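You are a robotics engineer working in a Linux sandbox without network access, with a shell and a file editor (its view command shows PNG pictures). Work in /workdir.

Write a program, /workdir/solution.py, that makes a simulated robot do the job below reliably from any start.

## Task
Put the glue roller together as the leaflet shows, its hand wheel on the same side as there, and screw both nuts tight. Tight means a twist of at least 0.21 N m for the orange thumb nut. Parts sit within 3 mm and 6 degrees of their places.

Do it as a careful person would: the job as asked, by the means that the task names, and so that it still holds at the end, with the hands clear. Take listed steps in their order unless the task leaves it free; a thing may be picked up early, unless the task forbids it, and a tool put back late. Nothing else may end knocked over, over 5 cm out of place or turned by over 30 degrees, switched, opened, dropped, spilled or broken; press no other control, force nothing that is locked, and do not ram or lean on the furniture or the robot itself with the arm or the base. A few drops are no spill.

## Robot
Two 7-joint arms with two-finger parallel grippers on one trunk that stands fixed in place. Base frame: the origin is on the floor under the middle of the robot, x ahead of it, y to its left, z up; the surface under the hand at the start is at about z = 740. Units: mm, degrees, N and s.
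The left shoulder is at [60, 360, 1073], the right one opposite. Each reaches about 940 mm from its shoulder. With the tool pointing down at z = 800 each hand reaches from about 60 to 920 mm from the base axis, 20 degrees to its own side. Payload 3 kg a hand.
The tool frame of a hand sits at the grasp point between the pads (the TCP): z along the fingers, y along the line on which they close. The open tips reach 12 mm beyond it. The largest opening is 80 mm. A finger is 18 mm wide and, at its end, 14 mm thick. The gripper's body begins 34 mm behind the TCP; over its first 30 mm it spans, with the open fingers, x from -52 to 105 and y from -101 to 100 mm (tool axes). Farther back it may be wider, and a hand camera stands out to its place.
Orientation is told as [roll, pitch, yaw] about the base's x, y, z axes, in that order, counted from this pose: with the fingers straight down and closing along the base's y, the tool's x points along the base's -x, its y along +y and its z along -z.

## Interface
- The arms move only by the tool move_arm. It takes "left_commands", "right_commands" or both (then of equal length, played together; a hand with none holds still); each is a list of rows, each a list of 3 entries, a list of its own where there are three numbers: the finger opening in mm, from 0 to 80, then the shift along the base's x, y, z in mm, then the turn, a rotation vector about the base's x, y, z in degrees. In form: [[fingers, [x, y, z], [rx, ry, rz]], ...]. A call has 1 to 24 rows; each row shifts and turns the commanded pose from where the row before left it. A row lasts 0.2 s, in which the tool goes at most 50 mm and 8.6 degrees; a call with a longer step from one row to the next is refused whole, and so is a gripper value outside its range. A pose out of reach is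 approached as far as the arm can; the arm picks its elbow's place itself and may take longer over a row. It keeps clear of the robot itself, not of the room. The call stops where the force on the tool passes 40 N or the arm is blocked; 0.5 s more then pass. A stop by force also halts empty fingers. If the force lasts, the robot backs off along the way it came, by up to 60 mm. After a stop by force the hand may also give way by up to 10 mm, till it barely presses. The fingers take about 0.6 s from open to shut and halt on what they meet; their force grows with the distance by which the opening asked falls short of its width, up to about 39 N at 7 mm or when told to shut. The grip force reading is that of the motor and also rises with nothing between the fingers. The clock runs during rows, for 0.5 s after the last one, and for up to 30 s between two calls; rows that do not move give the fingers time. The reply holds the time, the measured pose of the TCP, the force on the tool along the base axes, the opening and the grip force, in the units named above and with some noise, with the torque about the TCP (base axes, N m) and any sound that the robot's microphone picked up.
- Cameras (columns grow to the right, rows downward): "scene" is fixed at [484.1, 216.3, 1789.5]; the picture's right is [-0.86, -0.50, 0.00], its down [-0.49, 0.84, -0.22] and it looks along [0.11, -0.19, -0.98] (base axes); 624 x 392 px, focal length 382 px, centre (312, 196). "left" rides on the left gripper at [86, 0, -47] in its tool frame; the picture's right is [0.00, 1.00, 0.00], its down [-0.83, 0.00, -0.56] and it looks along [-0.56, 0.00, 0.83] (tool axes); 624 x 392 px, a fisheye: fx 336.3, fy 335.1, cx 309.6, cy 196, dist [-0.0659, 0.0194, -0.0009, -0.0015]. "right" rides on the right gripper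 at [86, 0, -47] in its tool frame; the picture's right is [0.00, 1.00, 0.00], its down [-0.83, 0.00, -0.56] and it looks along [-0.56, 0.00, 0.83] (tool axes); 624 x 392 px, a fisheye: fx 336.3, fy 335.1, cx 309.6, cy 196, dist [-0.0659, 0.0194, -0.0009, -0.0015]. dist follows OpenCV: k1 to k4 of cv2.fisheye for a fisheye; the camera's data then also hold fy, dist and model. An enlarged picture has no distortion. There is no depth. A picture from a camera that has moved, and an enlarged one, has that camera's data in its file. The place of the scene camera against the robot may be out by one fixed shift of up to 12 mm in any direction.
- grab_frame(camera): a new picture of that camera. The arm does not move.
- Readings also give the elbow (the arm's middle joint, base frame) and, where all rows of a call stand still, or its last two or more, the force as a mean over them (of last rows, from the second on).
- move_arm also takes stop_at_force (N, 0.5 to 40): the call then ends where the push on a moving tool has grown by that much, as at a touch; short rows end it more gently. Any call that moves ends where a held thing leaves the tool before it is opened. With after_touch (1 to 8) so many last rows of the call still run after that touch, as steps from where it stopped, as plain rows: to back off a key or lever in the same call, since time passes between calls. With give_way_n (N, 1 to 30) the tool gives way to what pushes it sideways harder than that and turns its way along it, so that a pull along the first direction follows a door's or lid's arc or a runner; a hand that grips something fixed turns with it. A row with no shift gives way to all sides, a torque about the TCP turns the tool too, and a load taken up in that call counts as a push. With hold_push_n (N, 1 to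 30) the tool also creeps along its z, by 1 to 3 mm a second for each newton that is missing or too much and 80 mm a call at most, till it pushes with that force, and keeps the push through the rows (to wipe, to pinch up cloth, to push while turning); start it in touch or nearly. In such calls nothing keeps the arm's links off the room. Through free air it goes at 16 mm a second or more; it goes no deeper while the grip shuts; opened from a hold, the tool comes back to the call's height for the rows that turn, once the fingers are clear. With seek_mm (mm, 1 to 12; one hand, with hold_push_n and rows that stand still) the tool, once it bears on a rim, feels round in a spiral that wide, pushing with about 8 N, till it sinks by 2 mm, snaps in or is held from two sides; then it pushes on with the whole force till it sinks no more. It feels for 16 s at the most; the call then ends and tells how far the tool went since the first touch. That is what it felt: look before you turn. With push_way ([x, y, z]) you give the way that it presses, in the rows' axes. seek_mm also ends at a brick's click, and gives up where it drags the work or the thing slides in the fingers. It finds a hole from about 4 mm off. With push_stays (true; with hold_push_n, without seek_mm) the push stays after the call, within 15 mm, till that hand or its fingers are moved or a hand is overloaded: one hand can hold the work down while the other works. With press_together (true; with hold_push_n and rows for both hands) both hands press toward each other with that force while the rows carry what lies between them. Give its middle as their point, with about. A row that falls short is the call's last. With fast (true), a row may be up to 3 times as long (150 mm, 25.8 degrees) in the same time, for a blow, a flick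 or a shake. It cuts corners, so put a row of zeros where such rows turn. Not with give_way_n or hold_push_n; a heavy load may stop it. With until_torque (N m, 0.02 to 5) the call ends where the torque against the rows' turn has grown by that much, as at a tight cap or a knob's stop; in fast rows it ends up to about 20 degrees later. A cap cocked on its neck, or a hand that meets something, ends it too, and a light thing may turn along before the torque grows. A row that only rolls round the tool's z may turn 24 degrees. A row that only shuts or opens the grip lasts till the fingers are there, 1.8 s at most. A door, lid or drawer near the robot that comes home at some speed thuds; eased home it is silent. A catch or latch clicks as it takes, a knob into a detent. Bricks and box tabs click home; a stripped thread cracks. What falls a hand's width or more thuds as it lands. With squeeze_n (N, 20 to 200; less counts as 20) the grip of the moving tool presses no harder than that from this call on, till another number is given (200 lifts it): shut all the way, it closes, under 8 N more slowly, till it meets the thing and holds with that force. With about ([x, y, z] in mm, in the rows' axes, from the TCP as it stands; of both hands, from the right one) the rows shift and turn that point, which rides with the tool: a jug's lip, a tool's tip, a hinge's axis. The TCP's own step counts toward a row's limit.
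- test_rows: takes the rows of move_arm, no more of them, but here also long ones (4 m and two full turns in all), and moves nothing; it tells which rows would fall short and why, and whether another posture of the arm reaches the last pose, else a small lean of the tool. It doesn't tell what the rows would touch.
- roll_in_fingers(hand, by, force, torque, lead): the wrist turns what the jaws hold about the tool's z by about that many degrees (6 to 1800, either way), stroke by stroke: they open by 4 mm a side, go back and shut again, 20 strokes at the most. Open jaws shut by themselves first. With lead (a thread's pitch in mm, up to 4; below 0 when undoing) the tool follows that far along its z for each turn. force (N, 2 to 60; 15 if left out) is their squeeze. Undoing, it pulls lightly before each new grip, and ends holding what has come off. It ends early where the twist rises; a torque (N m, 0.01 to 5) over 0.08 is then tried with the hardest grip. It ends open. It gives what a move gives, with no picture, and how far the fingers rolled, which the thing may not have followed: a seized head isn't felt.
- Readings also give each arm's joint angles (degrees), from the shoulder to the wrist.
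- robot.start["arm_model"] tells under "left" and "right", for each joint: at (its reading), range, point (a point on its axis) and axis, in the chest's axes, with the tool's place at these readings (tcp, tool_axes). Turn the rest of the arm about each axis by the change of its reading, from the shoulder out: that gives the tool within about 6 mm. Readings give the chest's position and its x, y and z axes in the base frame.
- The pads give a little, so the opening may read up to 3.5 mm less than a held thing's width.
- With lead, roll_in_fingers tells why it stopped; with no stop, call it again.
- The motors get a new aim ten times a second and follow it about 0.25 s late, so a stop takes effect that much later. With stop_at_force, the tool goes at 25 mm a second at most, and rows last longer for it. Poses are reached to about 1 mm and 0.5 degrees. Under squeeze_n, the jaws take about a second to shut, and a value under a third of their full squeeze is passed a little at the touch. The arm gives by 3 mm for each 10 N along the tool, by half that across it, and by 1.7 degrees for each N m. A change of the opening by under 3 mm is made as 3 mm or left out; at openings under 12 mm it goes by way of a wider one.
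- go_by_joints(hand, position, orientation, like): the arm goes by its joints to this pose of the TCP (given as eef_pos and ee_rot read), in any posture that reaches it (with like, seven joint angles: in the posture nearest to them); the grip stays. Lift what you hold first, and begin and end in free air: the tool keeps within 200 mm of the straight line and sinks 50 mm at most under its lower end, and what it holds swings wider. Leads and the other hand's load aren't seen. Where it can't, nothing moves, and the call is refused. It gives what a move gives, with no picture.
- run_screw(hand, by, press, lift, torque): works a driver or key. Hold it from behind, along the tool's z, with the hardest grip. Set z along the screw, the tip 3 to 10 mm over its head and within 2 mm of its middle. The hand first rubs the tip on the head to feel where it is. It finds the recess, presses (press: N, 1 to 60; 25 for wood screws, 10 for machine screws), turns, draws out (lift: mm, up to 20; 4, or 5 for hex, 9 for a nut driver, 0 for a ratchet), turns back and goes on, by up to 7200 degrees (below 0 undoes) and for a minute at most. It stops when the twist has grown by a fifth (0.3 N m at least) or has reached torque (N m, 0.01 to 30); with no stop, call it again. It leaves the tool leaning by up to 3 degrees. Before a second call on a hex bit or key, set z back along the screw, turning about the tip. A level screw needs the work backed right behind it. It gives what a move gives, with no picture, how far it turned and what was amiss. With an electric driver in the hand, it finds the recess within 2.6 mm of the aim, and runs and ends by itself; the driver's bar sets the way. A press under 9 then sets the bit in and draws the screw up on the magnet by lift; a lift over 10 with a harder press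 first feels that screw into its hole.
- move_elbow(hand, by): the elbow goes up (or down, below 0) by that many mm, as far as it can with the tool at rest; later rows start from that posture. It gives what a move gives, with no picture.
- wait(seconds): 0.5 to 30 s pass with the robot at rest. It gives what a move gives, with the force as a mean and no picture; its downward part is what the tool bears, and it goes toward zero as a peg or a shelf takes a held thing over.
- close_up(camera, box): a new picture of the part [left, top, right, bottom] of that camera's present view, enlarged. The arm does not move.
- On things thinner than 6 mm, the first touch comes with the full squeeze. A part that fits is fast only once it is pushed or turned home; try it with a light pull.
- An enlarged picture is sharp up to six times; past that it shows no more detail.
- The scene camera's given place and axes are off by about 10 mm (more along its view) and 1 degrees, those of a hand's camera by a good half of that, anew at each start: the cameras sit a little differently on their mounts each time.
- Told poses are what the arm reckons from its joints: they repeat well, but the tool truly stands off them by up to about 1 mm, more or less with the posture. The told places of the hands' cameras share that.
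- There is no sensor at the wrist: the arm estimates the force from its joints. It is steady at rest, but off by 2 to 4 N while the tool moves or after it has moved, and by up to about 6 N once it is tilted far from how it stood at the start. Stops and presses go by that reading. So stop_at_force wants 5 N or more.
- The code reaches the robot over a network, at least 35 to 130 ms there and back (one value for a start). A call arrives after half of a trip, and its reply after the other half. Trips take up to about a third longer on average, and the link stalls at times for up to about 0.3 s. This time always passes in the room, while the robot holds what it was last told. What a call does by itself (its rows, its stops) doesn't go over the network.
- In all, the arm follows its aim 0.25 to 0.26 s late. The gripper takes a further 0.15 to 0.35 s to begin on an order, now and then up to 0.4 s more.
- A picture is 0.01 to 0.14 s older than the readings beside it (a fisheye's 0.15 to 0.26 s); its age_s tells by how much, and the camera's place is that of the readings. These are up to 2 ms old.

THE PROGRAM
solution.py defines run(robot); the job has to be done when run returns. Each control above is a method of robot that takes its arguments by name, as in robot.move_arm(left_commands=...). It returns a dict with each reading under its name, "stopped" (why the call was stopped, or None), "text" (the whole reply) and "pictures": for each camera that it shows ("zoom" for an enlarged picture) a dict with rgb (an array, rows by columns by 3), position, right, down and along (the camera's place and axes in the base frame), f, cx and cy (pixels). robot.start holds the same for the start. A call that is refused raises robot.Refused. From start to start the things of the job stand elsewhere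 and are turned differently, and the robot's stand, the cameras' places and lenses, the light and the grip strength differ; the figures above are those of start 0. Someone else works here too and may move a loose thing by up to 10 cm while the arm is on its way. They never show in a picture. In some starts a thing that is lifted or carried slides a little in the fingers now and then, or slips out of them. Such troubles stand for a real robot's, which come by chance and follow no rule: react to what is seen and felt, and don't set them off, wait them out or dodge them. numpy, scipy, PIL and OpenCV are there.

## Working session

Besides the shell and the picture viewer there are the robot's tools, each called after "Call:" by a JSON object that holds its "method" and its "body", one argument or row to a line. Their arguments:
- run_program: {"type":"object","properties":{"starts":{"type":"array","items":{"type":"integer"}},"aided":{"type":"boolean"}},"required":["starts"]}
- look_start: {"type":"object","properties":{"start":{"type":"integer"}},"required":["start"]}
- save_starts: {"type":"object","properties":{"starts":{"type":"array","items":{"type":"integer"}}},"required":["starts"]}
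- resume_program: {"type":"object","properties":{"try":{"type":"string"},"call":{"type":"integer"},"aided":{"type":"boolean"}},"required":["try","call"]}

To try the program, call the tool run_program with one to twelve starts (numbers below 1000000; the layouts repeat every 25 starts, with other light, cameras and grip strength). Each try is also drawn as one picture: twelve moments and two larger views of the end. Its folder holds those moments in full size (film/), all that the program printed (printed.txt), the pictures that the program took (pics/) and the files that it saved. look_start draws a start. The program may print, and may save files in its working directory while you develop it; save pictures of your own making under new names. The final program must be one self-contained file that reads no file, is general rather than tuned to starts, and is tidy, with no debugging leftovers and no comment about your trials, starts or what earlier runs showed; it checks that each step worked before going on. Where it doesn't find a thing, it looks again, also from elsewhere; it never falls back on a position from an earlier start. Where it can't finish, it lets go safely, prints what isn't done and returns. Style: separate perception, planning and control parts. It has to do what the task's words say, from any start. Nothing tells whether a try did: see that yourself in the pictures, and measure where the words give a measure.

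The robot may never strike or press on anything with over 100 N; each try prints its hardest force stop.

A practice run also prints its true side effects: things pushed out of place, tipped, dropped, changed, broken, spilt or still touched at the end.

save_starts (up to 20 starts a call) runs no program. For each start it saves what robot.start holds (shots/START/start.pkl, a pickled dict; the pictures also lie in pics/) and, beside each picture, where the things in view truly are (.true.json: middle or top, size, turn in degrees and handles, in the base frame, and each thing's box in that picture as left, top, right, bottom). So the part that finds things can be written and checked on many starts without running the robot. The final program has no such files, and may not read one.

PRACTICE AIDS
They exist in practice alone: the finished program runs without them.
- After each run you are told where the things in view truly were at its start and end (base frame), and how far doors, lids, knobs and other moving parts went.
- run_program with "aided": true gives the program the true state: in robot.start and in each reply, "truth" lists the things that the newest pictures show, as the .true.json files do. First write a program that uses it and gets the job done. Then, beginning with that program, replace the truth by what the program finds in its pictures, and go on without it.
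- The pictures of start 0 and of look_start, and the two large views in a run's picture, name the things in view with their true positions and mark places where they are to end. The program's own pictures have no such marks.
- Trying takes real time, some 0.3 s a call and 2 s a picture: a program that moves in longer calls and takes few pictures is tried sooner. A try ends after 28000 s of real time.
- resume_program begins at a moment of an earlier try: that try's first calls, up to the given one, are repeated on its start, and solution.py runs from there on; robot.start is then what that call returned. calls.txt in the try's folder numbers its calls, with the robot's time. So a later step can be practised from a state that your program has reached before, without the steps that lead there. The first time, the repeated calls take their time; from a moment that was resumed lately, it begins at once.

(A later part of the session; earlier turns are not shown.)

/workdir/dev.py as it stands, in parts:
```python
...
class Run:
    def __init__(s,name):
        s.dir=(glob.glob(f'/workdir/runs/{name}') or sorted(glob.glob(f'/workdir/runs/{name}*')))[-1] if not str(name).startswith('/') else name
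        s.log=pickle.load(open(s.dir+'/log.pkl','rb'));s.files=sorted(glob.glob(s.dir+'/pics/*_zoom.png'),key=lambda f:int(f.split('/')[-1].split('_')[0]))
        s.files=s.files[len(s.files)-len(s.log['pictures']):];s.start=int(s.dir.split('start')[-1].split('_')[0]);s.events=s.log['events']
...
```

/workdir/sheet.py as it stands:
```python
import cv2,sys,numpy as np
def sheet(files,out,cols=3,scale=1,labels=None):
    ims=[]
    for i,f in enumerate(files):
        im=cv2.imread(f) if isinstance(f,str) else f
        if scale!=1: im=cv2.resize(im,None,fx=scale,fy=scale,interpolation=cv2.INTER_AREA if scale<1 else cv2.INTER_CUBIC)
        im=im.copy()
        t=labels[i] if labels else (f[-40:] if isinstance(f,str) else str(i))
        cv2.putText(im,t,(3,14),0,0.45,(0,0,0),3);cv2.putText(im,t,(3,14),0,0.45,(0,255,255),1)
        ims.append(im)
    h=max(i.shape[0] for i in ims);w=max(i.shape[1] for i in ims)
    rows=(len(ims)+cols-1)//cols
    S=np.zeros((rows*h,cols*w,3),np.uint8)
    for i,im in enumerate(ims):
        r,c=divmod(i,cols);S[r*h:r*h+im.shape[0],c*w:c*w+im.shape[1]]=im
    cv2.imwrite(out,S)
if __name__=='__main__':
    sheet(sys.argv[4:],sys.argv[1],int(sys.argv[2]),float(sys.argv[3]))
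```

```bash
cd /workdir && cp solution.py tmp/clean_052.py && cmp solution.py runs/052_start720/solution.py && echo identical; grep -c close_up runs/052_start720/calls.txt; awk '$4=="close_up"{print $1}' runs/052_start720/calls.txt | tr '\n' ' ' | cut -c1-700; echo; ls runs/052_start720/pics/*zoom.png | sed 's/.*\///;s/_zoom.png//' | tr '\n' ' ' | cut -c1-700
cat > solution.py <<'EOF'
def run(robot):
    print(robot.start["text"][:1500])
EOF
```

```text
identical
163
4 7 11 15 20 23 27 30 34 37 40 45 49 52 55 60 63 67 70 73 76 79 80 81 82 83 84 85 86 87 88 89 93 94 95 96 97 98 99 100 101 105 106 107 108 109 112 113 118 119 123 124 127 130 137 148 152 155 160 173 176 179 185 197 200 203 208 216 219 224 232 238 246 251 255 263 269 282 286 290 293 296 300 305 313 317 321 325 329 333 341 347 355 359 363 372 380 388 391 395 403 408 416 419 422 426 434 441 449 452 456 464 472 480 484 488 496 502 510 519 523 526 529 532 536 542 550 553 557 565 572 580 585 589 598 603 611 614 617 621 625 633 638 646 650 653 657 661 669 673 677 701 709 713 717 722 726 730 757 765 769 773 779 

005 009 014 019 025 029 034 038 043 047 050 057 062 066 070 076 080 085 089 092 096 099 100 101 102 104 105 106 107 108 109 110 114 115 116 117 118 119 120 121 123 128 129 130 131 132 136 137 143 144 148 149 153 156 165 177 182 185 191 205 208 212 218 231 235 238 244 252 255 261 269 276 284 290 294 303 309 323 328 332 335 338 342 348 356 360 365 369 373 377 385 392 400 405 409 418 427 435 438 442 451 456 464 468 471 475 483 491 499 502 506 514 523 531 535 539 548 554 562 572 576 579 582 585 589 595 604 607 611 619 626 635 640 644 653 658 667 670 673 677 681 689 694 703 707 710 714 718 727 732 737 761 769 773 777 783 788 792 820 828 832 836 842 
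```

Call:
{"method": "resume_program", "body": {
  "try": "052_start720",
  "call": 273
}}

```text
start 720: the program ran to its end; ended at 444 s after 0 calls; force stops 1, the hardest at 40 N; side effects: gr low1 is still touched; picture: runs/053_start720/film.png
truly, at the start (base frame, mm): glue roller frame middle [756.0, -77.0, 804.0], turned -78.0 degrees; glue trough middle [610.0, 147.0, 763.0], turned -16.0 degrees; steel glue roller middle [789.0, 178.0, 778.0], turned -89.0 degrees; rubber pressure roller middle [701.0, 189.0, 772.0], turned -89.0 degrees; bronze bottom bearing middle [713.0, -247.0, 757.0], turned -90.0 degrees; tall nylon bearing middle [796.0, -247.0, 769.0], turned -90.0 degrees; blue cap bearing middle [562.0, -376.0, 752.0], turned 64.0 degrees; bridge bar middle [639.0, -385.0, 752.0], turned 86.0 degrees; bronze bottom bearing middle [854.0, -365.0, 753.0], turned -54.0 degrees; tall nylon bearing middle [717.0, -420.0, 769.0], turned -50.0 degrees; blue cap bearing middle [765.0, -421.0, 757.0], turned 4.0 degrees; bridge bar middle [571.0, -457.0, 748.0], turned -172.0 degrees; feed table middle [577.0, -281.0, 760.0], turned -31.0 degrees; orange thumb nut middle [822.0, -421.0, 756.0], turned -17.0 degrees; orange thumb nut middle [732.0, -314.0, 756.0], turned -25.0 degrees; roller board middle [699.0, 179.0, 761.0], turned -89.0 degrees
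truly, at the end (base frame, mm): glue roller frame middle [652.0, -71.0, 804.0], turned -91.0 degrees; glue trough middle [671.0, -71.0, 765.0], turned -92.0 degrees; steel glue roller middle [789.0, 178.0, 778.0], turned -89.0 degrees; rubber pressure roller middle [701.0, 189.0, 772.0], turned -89.0 degrees; bronze bottom bearing middle [672.0, 0.0, 783.0], turned 89.0 degrees; tall nylon bearing middle [796.0, -247.0, 769.0], turned -90.0 degrees; blue cap bearing middle [562.0, -376.0, 752.0], turned 64.0 degrees; bridge bar middle [639.0, -385.0, 752.0], turned 86.0 degrees; bronze bottom bearing middle [862.0, -372.0, 749.0], turned -38.0 degrees; tall nylon bearing middle [717.0, -420.0, 769.0], turned -50.0 degrees; blue cap bearing middle [765.0, -421.0, 757.0], turned 4.0 degrees; bridge bar middle [571.0, -457.0, 748.0], turned -172.0 degrees; feed table middle [577.0, -281.0, 760.0], turned -31.0 degrees; orange thumb nut middle [822.0, -421.0, 756.0], turned -17.0 degrees; orange thumb nut middle [732.0, -314.0, 756.0], turned -25.0 degrees; yellow cloth middle [957.0, -429.0, 756.0], its own corners [[912.0, -433.0, 759.0], [938.0, -544.0, 741.0], [911.0, -381.0, 751.0], [991.0, -358.0, 745.0]], 23% lying open
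truly, parts that move: base unit drawer slides from 0 (shut) to 445 (open) mm: 0 at the start, 0 to 0 on the way, 0 at the end
time: 443.6
left_eef_pos: [449.7, 519.5, 1049.8]
left_ee_rot: [0.5, 0.1, -0.5]
left_contact_force: [-0.7, 1.0, 0.3]
left_mean force: [-1.15, 1.23, 0.31]
left_moment: [-0.11, -0.02, 0.04]
left_finger_gap: 79.9
left_grip_force: 0.0
left_joint angles: [-15.4, -20.7, -6.4, 143.8, -3.3, 56.8, -20.1]
left_elbow: [24.1, 360.2, 1398.1]
right_eef_pos: [854.3, -365.3, 772.3]
right_ee_rot: [0.4, -12.3, 40.1]
right_contact_force: [-1.7, 0.5, 1.6]
right_mean force: [-2.25, 0.83, 3.65]
right_moment: [-0.11, -0.17, -0.15]
right_finger_gap: 0.0
right_grip_force: 28.9
right_joint angles: [-1.6, 65.0, 0.0, 62.6, 12.2, 44.1, -49.9]
right_elbow: [381.0, -369.1, 1132.0]
right joints allow a turn about the tool's z of: [180.0, -180.0]
chest position: [-0.1, 0.0, 1073.1]
chest axes: [[1.0, 0.0, 0.0], [0.0, 1.0, 0.0], [0.0, 0.0, 1.0]]
stops so far: 1, the hardest at 40 N
stopped in row 1 (right hand): the force on the tool passed its limit at 40 N (the readings are from after the stop); the commanded pose is now the measured one
```

```bash
cd /workdir && cp tmp/clean_052.py solution.py && cmp solution.py runs/052_start720/solution.py && echo restored; P=runs/052_start720/pics; ./py sheet.py tmp/s720.png 2 0.8 $P/309_zoom.png $P/323_zoom.png $P/328_zoom.png $P/348_zoom.png; cat $P/309_zoom.json
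```

```text
restored
{"position": [783.5, -425.6, 837.5], "right": [-0.6398, 0.7686, 0.0008], "down": [0.5351, 0.4446, 0.7183], "along": [0.5516, 0.46, -0.6958], "f": 884.0, "cx": 301.0, "cy": 299.2, "age_s": 0.198}
```

View /workdir/tmp/s720.png

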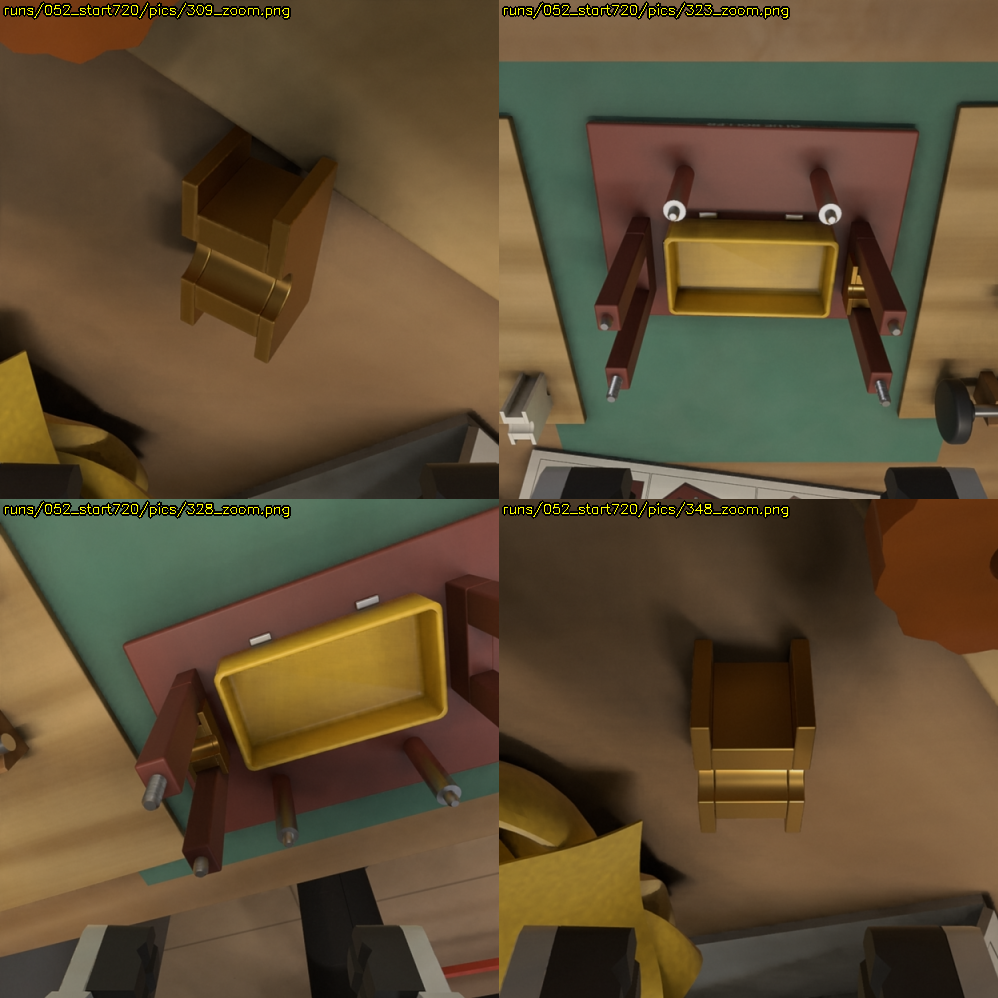

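Call:
{"method": "run_program", "body": {
  "starts": [723,724,702,707,709,710,711,712,713]
}}

```text
start 723: the program ran to its end; ended at 1458 s after 731 calls; force stops 0; side effects: none; picture: runs/054_start723/film.png
truly, at the start (base frame, mm): glue roller frame middle [774.0, -14.0, 804.0], turned -78.0 degrees; glue trough middle [611.0, 223.0, 763.0], turned 115.0 degrees; steel glue roller middle [860.0, 277.0, 769.0], turned -21.0 degrees; rubber pressure roller middle [705.0, 259.0, 772.0], turned -88.0 degrees; bronze bottom bearing middle [756.0, -422.0, 755.0], turned 45.0 degrees; tall nylon bearing middle [810.0, -133.0, 755.0], turned -71.0 degrees; blue cap bearing middle [869.0, -313.0, 749.0], turned 91.0 degrees; bridge bar middle [756.0, -259.0, 752.0], turned 6.0 degrees; bronze bottom bearing middle [713.0, -318.0, 757.0], turned 5.0 degrees; tall nylon bearing middle [887.0, -366.0, 761.0], turned -92.0 degrees; blue cap bearing middle [833.0, -249.0, 757.0], turned 159.0 degrees; bridge bar middle [681.0, -374.0, 752.0], turned -77.0 degrees; feed table middle [628.0, -197.0, 760.0], turned 101.0 degrees; orange thumb nut middle [587.0, -328.0, 756.0], turned 167.0 degrees; orange thumb nut middle [557.0, -414.0, 748.0], turned -65.0 degrees; roller board middle [704.0, 249.0, 761.0], turned -88.0 degrees
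truly, at the end (base frame, mm): glue roller frame middle [659.0, -11.0, 804.0], turned -77.0 degrees; glue trough middle [676.0, -7.0, 765.0], turned 103.0 degrees; steel glue roller middle [679.0, -19.0, 792.0], turned -77.0 degrees; rubber pressure roller middle [676.0, -6.0, 835.0], turned -77.0 degrees; bronze bottom bearing middle [693.0, -77.0, 783.0], turned 103.0 degrees; tall nylon bearing middle [693.0, -77.0, 813.0], turned -77.0 degrees; blue cap bearing middle [693.0, -77.0, 844.0], turned -77.0 degrees; bridge bar middle [659.0, 64.0, 857.0], turned 103.0 degrees; bronze bottom bearing middle [659.0, 64.0, 783.0], turned -77.0 degrees; tall nylon bearing middle [660.0, 64.0, 813.0], turned -77.0 degrees; blue cap bearing middle [659.0, 64.0, 844.0], turned 103.0 degrees; bridge bar middle [692.0, -76.0, 857.0], turned 103.0 degrees; feed table middle [620.0, -20.0, 817.0], turned -77.0 degrees; orange thumb nut middle [679.0, 68.0, 869.0], turned 139.0 degrees; orange thumb nut middle [713.0, -72.0, 869.0], turned 18.0 degrees
A thumb nut is tight: it bore 0.72 N m.
A thumb nut is tight: it bore 0.49 N m.
The glue roller is put together and both nuts are tight.

start 724: the program ran to its end; ended at 1567 s after 803 calls; force stops 0; side effects: none; picture: runs/054_start724/film.png
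truly, at the start (base frame, mm): glue roller frame middle [738.0, 30.0, 804.0], turned -90.0 degrees; glue trough middle [579.0, 331.0, 763.0], turned -148.0 degrees; steel glue roller middle [792.0, 297.0, 778.0], turned -93.0 degrees; rubber pressure roller middle [705.0, 316.0, 772.0], turned -93.0 degrees; bronze bottom bearing middle [793.0, -397.0, 749.0], turned -90.0 degrees; tall nylon bearing middle [838.0, -19.0, 761.0], turned -169.0 degrees; blue cap bearing middle [866.0, -253.0, 749.0], turned 42.0 degrees; bridge bar middle [801.0, -264.0, 752.0], turned -151.0 degrees; bronze bottom bearing middle [539.0, -258.0, 749.0], turned -120.0 degrees; tall nylon bearing middle [846.0, -324.0, 766.0], turned -89.0 degrees; blue cap bearing middle [739.0, -291.0, 757.0], turned -139.0 degrees; bridge bar middle [690.0, -358.0, 752.0], turned 97.0 degrees; feed table middle [590.0, -140.0, 760.0], turned 43.0 degrees; orange thumb nut middle [651.0, -244.0, 756.0], turned 117.0 degrees; orange thumb nut middle [617.0, -313.0, 756.0], turned -129.0 degrees; roller board middle [703.0, 306.0, 761.0], turned -93.0 degrees
truly, at the end (base frame, mm): glue roller frame middle [673.0, 19.0, 804.0], turned -57.0 degrees; glue trough middle [688.0, 29.0, 765.0], turned -57.0 degrees; steel glue roller middle [696.0, 19.0, 792.0], turned -57.0 degrees; rubber pressure roller middle [689.0, 29.0, 835.0], turned -57.0 degrees; bronze bottom bearing middle [728.0, -31.0, 783.0], turned -57.0 degrees; tall nylon bearing middle [728.0, -31.0, 813.0], turned -57.0 degrees; blue cap bearing middle [728.0, -31.0, 844.0], turned -57.0 degrees; bridge bar middle [649.0, 89.0, 857.0], turned 123.0 degrees; bronze bottom bearing middle [650.0, 90.0, 783.0], turned -57.0 degrees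; tall nylon bearing middle [649.0, 90.0, 813.0], turned -57.0 degrees; blue cap bearing middle [649.0, 90.0, 844.0], turned 123.0 degrees; bridge bar middle [727.0, -32.0, 857.0], turned 123.0 degrees; feed table middle [640.0, -2.0, 817.0], turned -57.0 degrees; orange thumb nut middle [667.0, 101.0, 869.0], turned 158.0 degrees; orange thumb nut middle [745.0, -20.0, 869.0], turned -179.0 degrees
A thumb nut is tight: it bore 0.66 N m.
A thumb nut is tight: it bore 0.70 N m.
The glue roller is put together and both nuts are tight.

start 702: the program ran to its end; ended at 1683 s after 838 calls; force stops 0; side effects: none; picture: runs/054_start702/film.png
truly, at the start (base frame, mm): glue roller frame middle [748.0, 38.0, 804.0], turned 71.0 degrees; glue trough middle [625.0, 355.0, 763.0], turned -113.0 degrees; steel glue roller middle [874.0, 393.0, 767.0], turned -152.0 degrees; rubber pressure roller middle [721.0, 336.0, 772.0], turned -91.0 degrees; bronze bottom bearing middle [670.0, -398.0, 749.0], turned 101.0 degrees; tall nylon bearing middle [779.0, -133.0, 769.0], turned 17.0 degrees; blue cap bearing middle [854.0, -278.0, 752.0], turned 36.0 degrees; bridge bar middle [777.0, -287.0, 752.0], turned 146.0 degrees; bronze bottom bearing middle [720.0, -248.0, 757.0], turned -95.0 degrees; tall nylon bearing middle [822.0, -211.0, 769.0], turned -116.0 degrees; blue cap bearing middle [561.0, -279.0, 752.0], turned 47.0 degrees; bridge bar middle [693.0, -339.0, 752.0], turned -59.0 degrees; feed table middle [595.0, -180.0, 760.0], turned -124.0 degrees; orange thumb nut middle [752.0, -197.0, 756.0], turned -21.0 degrees; orange thumb nut middle [608.0, -331.0, 756.0], turned 166.0 degrees; bearing board middle [708.0, -240.0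, 744.0], turned -90.0 degrees
truly, at the end (base frame, mm): glue roller frame middle [677.0, 20.0, 804.0], turned 104.0 degrees; glue trough middle [660.0, 15.0, 765.0], turned -76.0 degrees; steel glue roller middle [657.0, 28.0, 792.0], turned 104.0 degrees; rubber pressure roller middle [660.0, 15.0, 835.0], turned -76.0 degrees; bronze bottom bearing middle [642.0, 86.0, 783.0], turned 104.0 degrees; tall nylon bearing middle [678.0, -54.0, 813.0], turned 104.0 degrees; blue cap bearing middle [643.0, 86.0, 844.0], turned -76.0 degrees; bridge bar middle [678.0, -54.0, 857.0], turned 104.0 degrees; bronze bottom bearing middle [678.0, -54.0, 783.0], turned -76.0 degrees; tall nylon bearing middle [642.0, 86.0, 813.0], turned 104.0 degrees; blue cap bearing middle [678.0, -54.0, 844.0], turned 104.0 degrees; bridge bar middle [643.0, 85.0, 857.0], turned -76.0 degrees; feed table middle [716.0, 29.0, 817.0], turned 104.0 degrees; orange thumb nut middle [657.0, -59.0, 869.0], turned -127.0 degrees; orange thumb nut middle [622.0, 81.0, 869.0], turned -132.0 degrees
Setback: the nylon bearing did not come up.
A thumb nut is tight: it bore 0.58 N m.
A thumb nut is tight: it bore 0.60 N m.
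The glue roller is put together and both nuts are tight.

start 707: the program ran to its end; ended at 1731 s after 894 calls; force stops 0; side effects: none; picture: runs/054_start707/film.png
truly, at the start (base frame, mm): glue roller frame middle [759.0, 0.0, 804.0], turned -160.0 degrees; glue trough middle [580.0, 327.0, 763.0], turned -73.0 degrees; steel glue roller middle [865.0, 337.0, 769.0], turned 23.0 degrees; rubber pressure roller middle [709.0, 314.0, 772.0], turned -89.0 degrees; bronze bottom bearing middle [700.0, -202.0, 757.0], turned -81.0 degrees; tall nylon bearing middle [766.0, -149.0, 769.0], turned 32.0 degrees; blue cap bearing middle [780.0, -287.0, 757.0], turned -67.0 degrees; bridge bar middle [864.0, -223.0, 744.0], turned 29.0 degrees; bronze bottom bearing middle [540.0, -236.0, 749.0], turned -15.0 degrees; tall nylon bearing middle [796.0, -209.0, 769.0], turned -90.0 degrees; blue cap bearing middle [708.0, -268.0, 757.0], turned 35.0 degrees; bridge bar middle [673.0, -335.0, 752.0], turned -148.0 degrees; feed table middle [620.0, -178.0, 760.0], turned -90.0 degrees; orange thumb nut middle [551.0, -312.0, 748.0], turned 128.0 degrees; orange thumb nut middle [570.0, -369.0, 749.0], turned 51.0 degrees; bearing board middle [708.0, -240.0, 744.0], turned -90.0 degrees
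truly, at the end (base frame, mm): glue roller frame middle [685.0, 18.0, 804.0], turned 132.0 degrees; glue trough middle [671.0, 7.0, 765.0], turned -48.0 degrees; steel glue roller middle [663.0, 16.0, 792.0], turned 132.0 degrees; rubber pressure roller middle [672.0, 6.0, 835.0], turned -48.0 degrees; bronze bottom bearing middle [720.0, -47.0, 783.0], turned 132.0 degrees; tall nylon bearing middle [720.0, -47.0, 813.0], turned -48.0 degrees; blue cap bearing middle [623.0, 60.0, 844.0], turned -48.0 degrees; bridge bar middle [623.0, 59.0, 857.0], turned -48.0 degrees; bronze bottom bearing middle [623.0, 60.0, 783.0], turned -48.0 degrees; tall nylon bearing middle [623.0, 60.0, 813.0], turned -48.0 degrees; blue cap bearing middle [720.0, -47.0, 844.0], turned -47.0 degrees; bridge bar middle [720.0, -47.0, 857.0], turned 132.0 degrees; feed table middle [714.0, 45.0, 817.0], turned 132.0 degrees; orange thumb nut middle [704.0, -61.0, 869.0], turned 84.0 degrees; orange thumb nut middle [608.0, 46.0, 869.0], turned 109.0 degrees
Setback: the bronze bearing did not come up.
Setback: the blue cap is not where it was.
A thumb nut is tight: it bore 0.55 N m.
A thumb nut is tight: it bore 0.46 N m.
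The glue roller is put together and both nuts are tight.

start 709: the program ran to its end; ended at 1494 s after 806 calls; force stops 0; side effects: none; picture: runs/054_start709/film.png
truly, at the start (base frame, mm): glue roller frame middle [794.0, -79.0, 804.0], turned 157.0 degrees; glue trough middle [663.0, 233.0, 763.0], turned 99.0 degrees; steel glue roller middle [834.0, 177.0, 778.0], turned -92.0 degrees; rubber pressure roller middle [746.0, 192.0, 772.0], turned -92.0 degrees; bronze bottom bearing middle [840.0, -451.0, 757.0], turned 139.0 degrees; tall nylon bearing middle [863.0, -263.0, 769.0], turned 175.0 degrees; blue cap bearing middle [842.0, -383.0, 757.0], turned 103.0 degrees; bridge bar middle [772.0, -337.0, 752.0], turned -152.0 degrees; bronze bottom bearing middle [839.0, -322.0, 757.0], turned -174.0 degrees; tall nylon bearing middle [927.0, -405.0, 761.0], turned 24.0 degrees; blue cap bearing middle [696.0, -388.0, 757.0], turned -134.0 degrees; bridge bar middle [672.0, -458.0, 752.0], turned 116.0 degrees; feed table middle [649.0, -256.0, 760.0], turned -34.0 degrees; orange thumb nut middle [597.0, -387.0, 748.0], turned -52.0 degrees; orange thumb nut middle [880.0, -313.0, 756.0], turned -88.0 degrees
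truly, at the end (base frame, mm): glue roller frame middle [681.0, -72.0, 804.0], turned 139.0 degrees; glue trough middle [670.0, -87.0, 765.0], turned 139.0 degrees; steel glue roller middle [660.0, -77.0, 792.0], turned 139.0 degrees; rubber pressure roller middle [747.0, 192.0, 772.0], turned -92.0 degrees; bronze bottom bearing middle [724.0, -133.0, 783.0], turned 139.0 degrees; tall nylon bearing middle [725.0, -133.0, 813.0], turned -41.0 degrees; blue cap bearing middle [842.0, -383.0, 757.0], turned 103.0 degrees; bridge bar middle [772.0, -337.0, 752.0], turned -152.0 degrees; bronze bottom bearing middle [615.0, -39.0, 783.0], turned -41.0 degrees; tall nylon bearing middle [989.0, -387.0, 756.0], turned -146.0 degrees; blue cap bearing middle [696.0, -388.0, 757.0], turned -134.0 degrees; bridge bar middle [672.0, -458.0, 752.0], turned 117.0 degrees; feed table middle [649.0, -256.0, 760.0], turned -33.0 degrees; orange thumb nut middle [597.0, -387.0, 748.0], turned -52.0 degrees; orange thumb nut middle [880.0, -313.0, 756.0], turned -88.0 degrees; base unit drawer middle [250.0, 691.0, 739.0], slid to 0.0 (shut 0.0, open 445.0)
truly, parts that move: base unit drawer slides from 0 (shut) to 445 (open) mm: 0 at the start, 0 to 0 on the way, 0 at the end
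Setback: the right arm was stopped on its way: stopped in row 6 (right hand): the held thing left the tool; the commanded pose is now the measured one.
Setback: there is no way to take the nylon bearing.
Setback: there is no way to take the nylon bearing.
Setback: there is no way to take the nylon bearing.
Setback: there is no way to take the nylon bearing.
Setback: there is no way to take the nylon bearing.
Setback: there is no way to take the nylon bearing.
Setback: there is no way to take the nylon bearing.
Setback: there is no way to take the nylon bearing.
Setback: there is no way to take the nylon bearing.
Setback: there is no way to take the nylon bearing.
Setback: there is no way to take the nylon bearing.
Setback: there is no way to take the nylon bearing.
Setback: there is no way to take the nylon bearing.
Setback: there is no way to take the nylon bearing.
Setback: there is no way to take the nylon bearing.
Giving up: too many tries.
Not done: nylon bearing, rubber roller, blue cap, blue cap, bridge bar, bridge bar, thumb nut, thumb nut, feed table.

start 710: the program ran to its end; ended at 1487 s after 785 calls; force stops 0; side effects: none; picture: runs/054_start710/film.png
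truly, at the start (base frame, mm): glue roller frame middle [746.0, -38.0, 804.0], turned -93.0 degrees; glue trough middle [621.0, 350.0, 763.0], turned -135.0 degrees; steel glue roller middle [805.0, 252.0, 778.0], turned -94.0 degrees; rubber pressure roller middle [718.0, 270.0, 772.0], turned -94.0 degrees; bronze bottom bearing middle [684.0, -249.0, 757.0], turned 119.0 degrees; tall nylon bearing middle [857.0, -61.0, 761.0], turned 43.0 degrees; blue cap bearing middle [857.0, -248.0, 750.0], turned 4.0 degrees; bridge bar middle [729.0, -322.0, 752.0], turned -123.0 degrees; bronze bottom bearing middle [566.0, -344.0, 753.0], turned -167.0 degrees; tall nylon bearing middle [778.0, -247.0, 769.0], turned -143.0 degrees; blue cap bearing middle [878.0, -353.0, 749.0], turned 76.0 degrees; bridge bar middle [713.0, -383.0, 752.0], turned -90.0 degrees; feed table middle [620.0, -228.0, 760.0], turned -90.0 degrees; orange thumb nut middle [620.0, -330.0, 756.0], turned -90.0 degrees; orange thumb nut middle [597.0, -423.0, 752.0], turned -16.0 degrees; roller board middle [715.0, 260.0, 761.0], turned -94.0 degrees
truly, at the end (base frame, mm): glue roller frame middle [677.0, -6.0, 804.0], turned -61.0 degrees; glue trough middle [693.0, 2.0, 765.0], turned -62.0 degrees; steel glue roller middle [700.0, -9.0, 792.0], turned -61.0 degrees; rubber pressure roller middle [693.0, 3.0, 835.0], turned -61.0 degrees; bronze bottom bearing middle [659.0, 67.0, 783.0], turned -61.0 degrees; tall nylon bearing middle [728.0, -60.0, 813.0], turned 119.0 degrees; blue cap bearing middle [728.0, -60.0, 844.0], turned 119.0 degrees; bridge bar middle [658.0, 66.0, 857.0], turned 118.0 degrees; bronze bottom bearing middle [728.0, -60.0, 783.0], turned -61.0 degrees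; tall nylon bearing middle [659.0, 66.0, 813.0], turned 119.0 degrees; blue cap bearing middle [659.0, 67.0, 844.0], turned 119.0 degrees; bridge bar middle [727.0, -61.0, 857.0], turned -61.0 degrees; feed table middle [642.0, -24.0, 817.0], turned -62.0 degrees; orange thumb nut middle [677.0, 76.0, 869.0], turned 109.0 degrees; orange thumb nut middle [746.0, -51.0, 869.0], turned -178.0 degrees
A thumb nut is tight: it bore 0.42 N m.
A thumb nut is tight: it bore 0.33 N m.
The glue roller is put together and both nuts are tight.

start 711: the program ran to its end; ended at 1431 s after 740 calls; force stops 0; side effects: none; picture: runs/054_start711/film.png
truly, at the start (base frame, mm): glue roller frame middle [740.0, -27.0, 804.0], turned -95.0 degrees; glue trough middle [574.0, 283.0, 763.0], turned 41.0 degrees; steel glue roller middle [800.0, 250.0, 778.0], turned -87.0 degrees; rubber pressure roller middle [712.0, 259.0, 772.0], turned -87.0 degrees; bronze bottom bearing middle [565.0, -193.0, 749.0], turned -171.0 degrees; tall nylon bearing middle [864.0, -99.0, 761.0], turned 167.0 degrees; blue cap bearing middle [837.0, -240.0, 757.0], turned -157.0 degrees; bridge bar middle [581.0, -412.0, 752.0], turned -168.0 degrees; bronze bottom bearing middle [713.0, -259.0, 757.0], turned -90.0 degrees; tall nylon bearing middle [871.0, -347.0, 761.0], turned -117.0 degrees; blue cap bearing middle [738.0, -302.0, 757.0], turned -175.0 degrees; bridge bar middle [541.0, -287.0, 744.0], turned 162.0 degrees; feed table middle [620.0, -228.0, 760.0], turned -90.0 degrees; orange thumb nut middle [620.0, -330.0, 756.0], turned -90.0 degrees; orange thumb nut middle [651.0, -402.0, 756.0], turned -70.0 degrees; roller board middle [710.0, 248.0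, 761.0], turned -87.0 degrees
truly, at the end (base frame, mm): glue roller frame middle [685.0, -24.0, 804.0], turned -66.0 degrees; glue trough middle [702.0, -16.0, 765.0], turned 114.0 degrees; steel glue roller middle [707.0, -29.0, 792.0], turned -66.0 degrees; rubber pressure roller middle [702.0, -17.0, 835.0], turned -66.0 degrees; bronze bottom bearing middle [731.0, -83.0, 783.0], turned -66.0 degrees; tall nylon bearing middle [731.0, -83.0, 813.0], turned 114.0 degrees; blue cap bearing middle [731.0, -83.0, 844.0], turned -66.0 degrees; bridge bar middle [672.0, 49.0, 857.0], turned 113.0 degrees; bronze bottom bearing middle [672.0, 49.0, 783.0], turned -66.0 degrees; tall nylon bearing middle [673.0, 49.0, 813.0], turned -66.0 degrees; blue cap bearing middle [673.0, 49.0, 844.0], turned 113.0 degrees; bridge bar middle [730.0, -82.0, 857.0], turned 114.0 degrees; feed table middle [649.0, -40.0, 817.0], turned -66.0 degrees; orange thumb nut middle [749.0, -75.0, 869.0], turned -43.0 degrees; orange thumb nut middle [691.0, 57.0, 869.0], turned 98.0 degrees
Setback: the frame is not where it was.
A thumb nut is tight: it bore 0.37 N m.
A thumb nut is tight: it bore 0.44 N m.
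The glue roller is put together and both nuts are tight.

start 712: the program ran to its end; ended at 1486 s after 752 calls; force stops 0; side effects: none; picture: runs/054_start712/film.png
truly, at the start (base frame, mm): glue roller frame middle [749.0, -8.0, 804.0], turned -104.0 degrees; glue trough middle [545.0, 367.0, 761.0], turned 113.0 degrees; steel glue roller middle [825.0, 340.0, 769.0], turned -145.0 degrees; rubber pressure roller middle [685.0, 296.0, 772.0], turned -93.0 degrees; bronze bottom bearing middle [713.0, -197.0, 757.0], turned -90.0 degrees; tall nylon bearing middle [768.0, -174.0, 769.0], turned 155.0 degrees; blue cap bearing middle [856.0, -274.0, 749.0], turned 150.0 degrees; bridge bar middle [783.0, -256.0, 752.0], turned 43.0 degrees; bronze bottom bearing middle [754.0, -335.0, 757.0], turned -48.0 degrees; tall nylon bearing middle [676.0, -401.0, 769.0], turned -135.0 degrees; blue cap bearing middle [811.0, -319.0, 757.0], turned 2.0 degrees; bridge bar middle [877.0, -356.0, 744.0], turned -93.0 degrees; feed table middle [612.0, -252.0, 760.0], turned 159.0 degrees; orange thumb nut middle [669.0, -336.0, 756.0], turned -178.0 degrees; orange thumb nut middle [566.0, -406.0, 751.0], turned 71.0 degrees; roller board middle [683.0, 286.0, 761.0], turned -93.0 degrees
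truly, at the end (base frame, mm): glue roller frame middle [672.0, -10.0, 804.0], turned -64.0 degrees; glue trough middle [688.0, -3.0, 765.0], turned 116.0 degrees; steel glue roller middle [694.0, -14.0, 792.0], turned -64.0 degrees; rubber pressure roller middle [688.0, -2.0, 835.0], turned -64.0 degrees; bronze bottom bearing middle [719.0, -67.0, 783.0], turned -64.0 degrees; tall nylon bearing middle [657.0, 63.0, 813.0], turned 116.0 degrees; blue cap bearing middle [720.0, -67.0, 844.0], turned 116.0 degrees; bridge bar middle [657.0, 63.0, 857.0], turned -64.0 degrees; bronze bottom bearing middle [657.0, 62.0, 783.0], turned -64.0 degrees; tall nylon bearing middle [720.0, -67.0, 813.0], turned 116.0 degrees; blue cap bearing middle [657.0, 62.0, 844.0], turned -64.0 degrees; bridge bar middle [719.0, -67.0, 857.0], turned -65.0 degrees; feed table middle [636.0, -27.0, 817.0], turned -64.0 degrees; orange thumb nut middle [675.0, 72.0, 869.0], turned -49.0 degrees; orange thumb nut middle [738.0, -58.0, 869.0], turned -109.0 degrees
Setback: the blue cap is no longer held as it was.
A thumb nut is tight: it bore 0.47 N m.
A thumb nut is tight: it bore 0.47 N m.
The glue roller is put together and both nuts are tight.

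start 713: the program ran to its end; ended at 1519 s after 796 calls; force stops 0; side effects: none; picture: runs/054_start713/film.png
truly, at the start (base frame, mm): glue roller frame middle [738.0, -20.0, 804.0], turned -90.0 degrees; glue trough middle [609.0, 360.0, 763.0], turned 167.0 degrees; steel glue roller middle [908.0, 224.0, 763.0], turned 38.0 degrees; rubber pressure roller middle [695.0, 293.0, 772.0], turned -108.0 degrees; bronze bottom bearing middle [713.0, -197.0, 757.0], turned -90.0 degrees; tall nylon bearing middle [850.0, -119.0, 761.0], turned -58.0 degrees; blue cap bearing middle [851.0, -349.0, 752.0], turned -159.0 degrees; bridge bar middle [693.0, -300.0, 752.0], turned -38.0 degrees; bronze bottom bearing middle [852.0, -263.0, 754.0], turned -68.0 degrees; tall nylon bearing middle [774.0, -297.0, 769.0], turned -157.0 degrees; blue cap bearing middle [563.0, -362.0, 752.0], turned 58.0 degrees; bridge bar middle [792.0, -382.0, 752.0], turned -168.0 degrees; feed table middle [609.0, -194.0, 760.0], turned -34.0 degrees; orange thumb nut middle [733.0, -402.0, 756.0], turned -146.0 degrees; orange thumb nut middle [620.0, -390.0, 756.0], turned -90.0 degrees; roller board middle [691.0, 284.0, 761.0], turned -108.0 degrees
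truly, at the end (base frame, mm): glue roller frame middle [674.0, -3.0, 804.0], turned -57.0 degrees; glue trough middle [690.0, 6.0, 765.0], turned 123.0 degrees; steel glue roller middle [697.0, -4.0, 792.0], turned -57.0 degrees; rubber pressure roller middle [690.0, 7.0, 835.0], turned 123.0 degrees; bronze bottom bearing middle [651.0, 67.0, 783.0], turned 123.0 degrees; tall nylon bearing middle [729.0, -54.0, 813.0], turned -57.0 degrees; blue cap bearing middle [729.0, -54.0, 844.0], turned 123.0 degrees; bridge bar middle [729.0, -54.0, 857.0], turned -57.0 degrees; bronze bottom bearing middle [729.0, -53.0, 783.0], turned -57.0 degrees; tall nylon bearing middle [650.0, 68.0, 813.0], turned -57.0 degrees; blue cap bearing middle [651.0, 68.0, 844.0], turned -57.0 degrees; bridge bar middle [650.0, 67.0, 857.0], turned -57.0 degrees; feed table middle [640.0, -24.0, 817.0], turned -57.0 degrees; orange thumb nut middle [668.0, 78.0, 869.0], turned -69.0 degrees; orange thumb nut middle [746.0, -43.0, 869.0], turned -39.0 degrees
A thumb nut is tight: it bore 0.48 N m.
A thumb nut is tight: it bore 0.51 N m.
The glue roller is put together and both nuts are tight.
```

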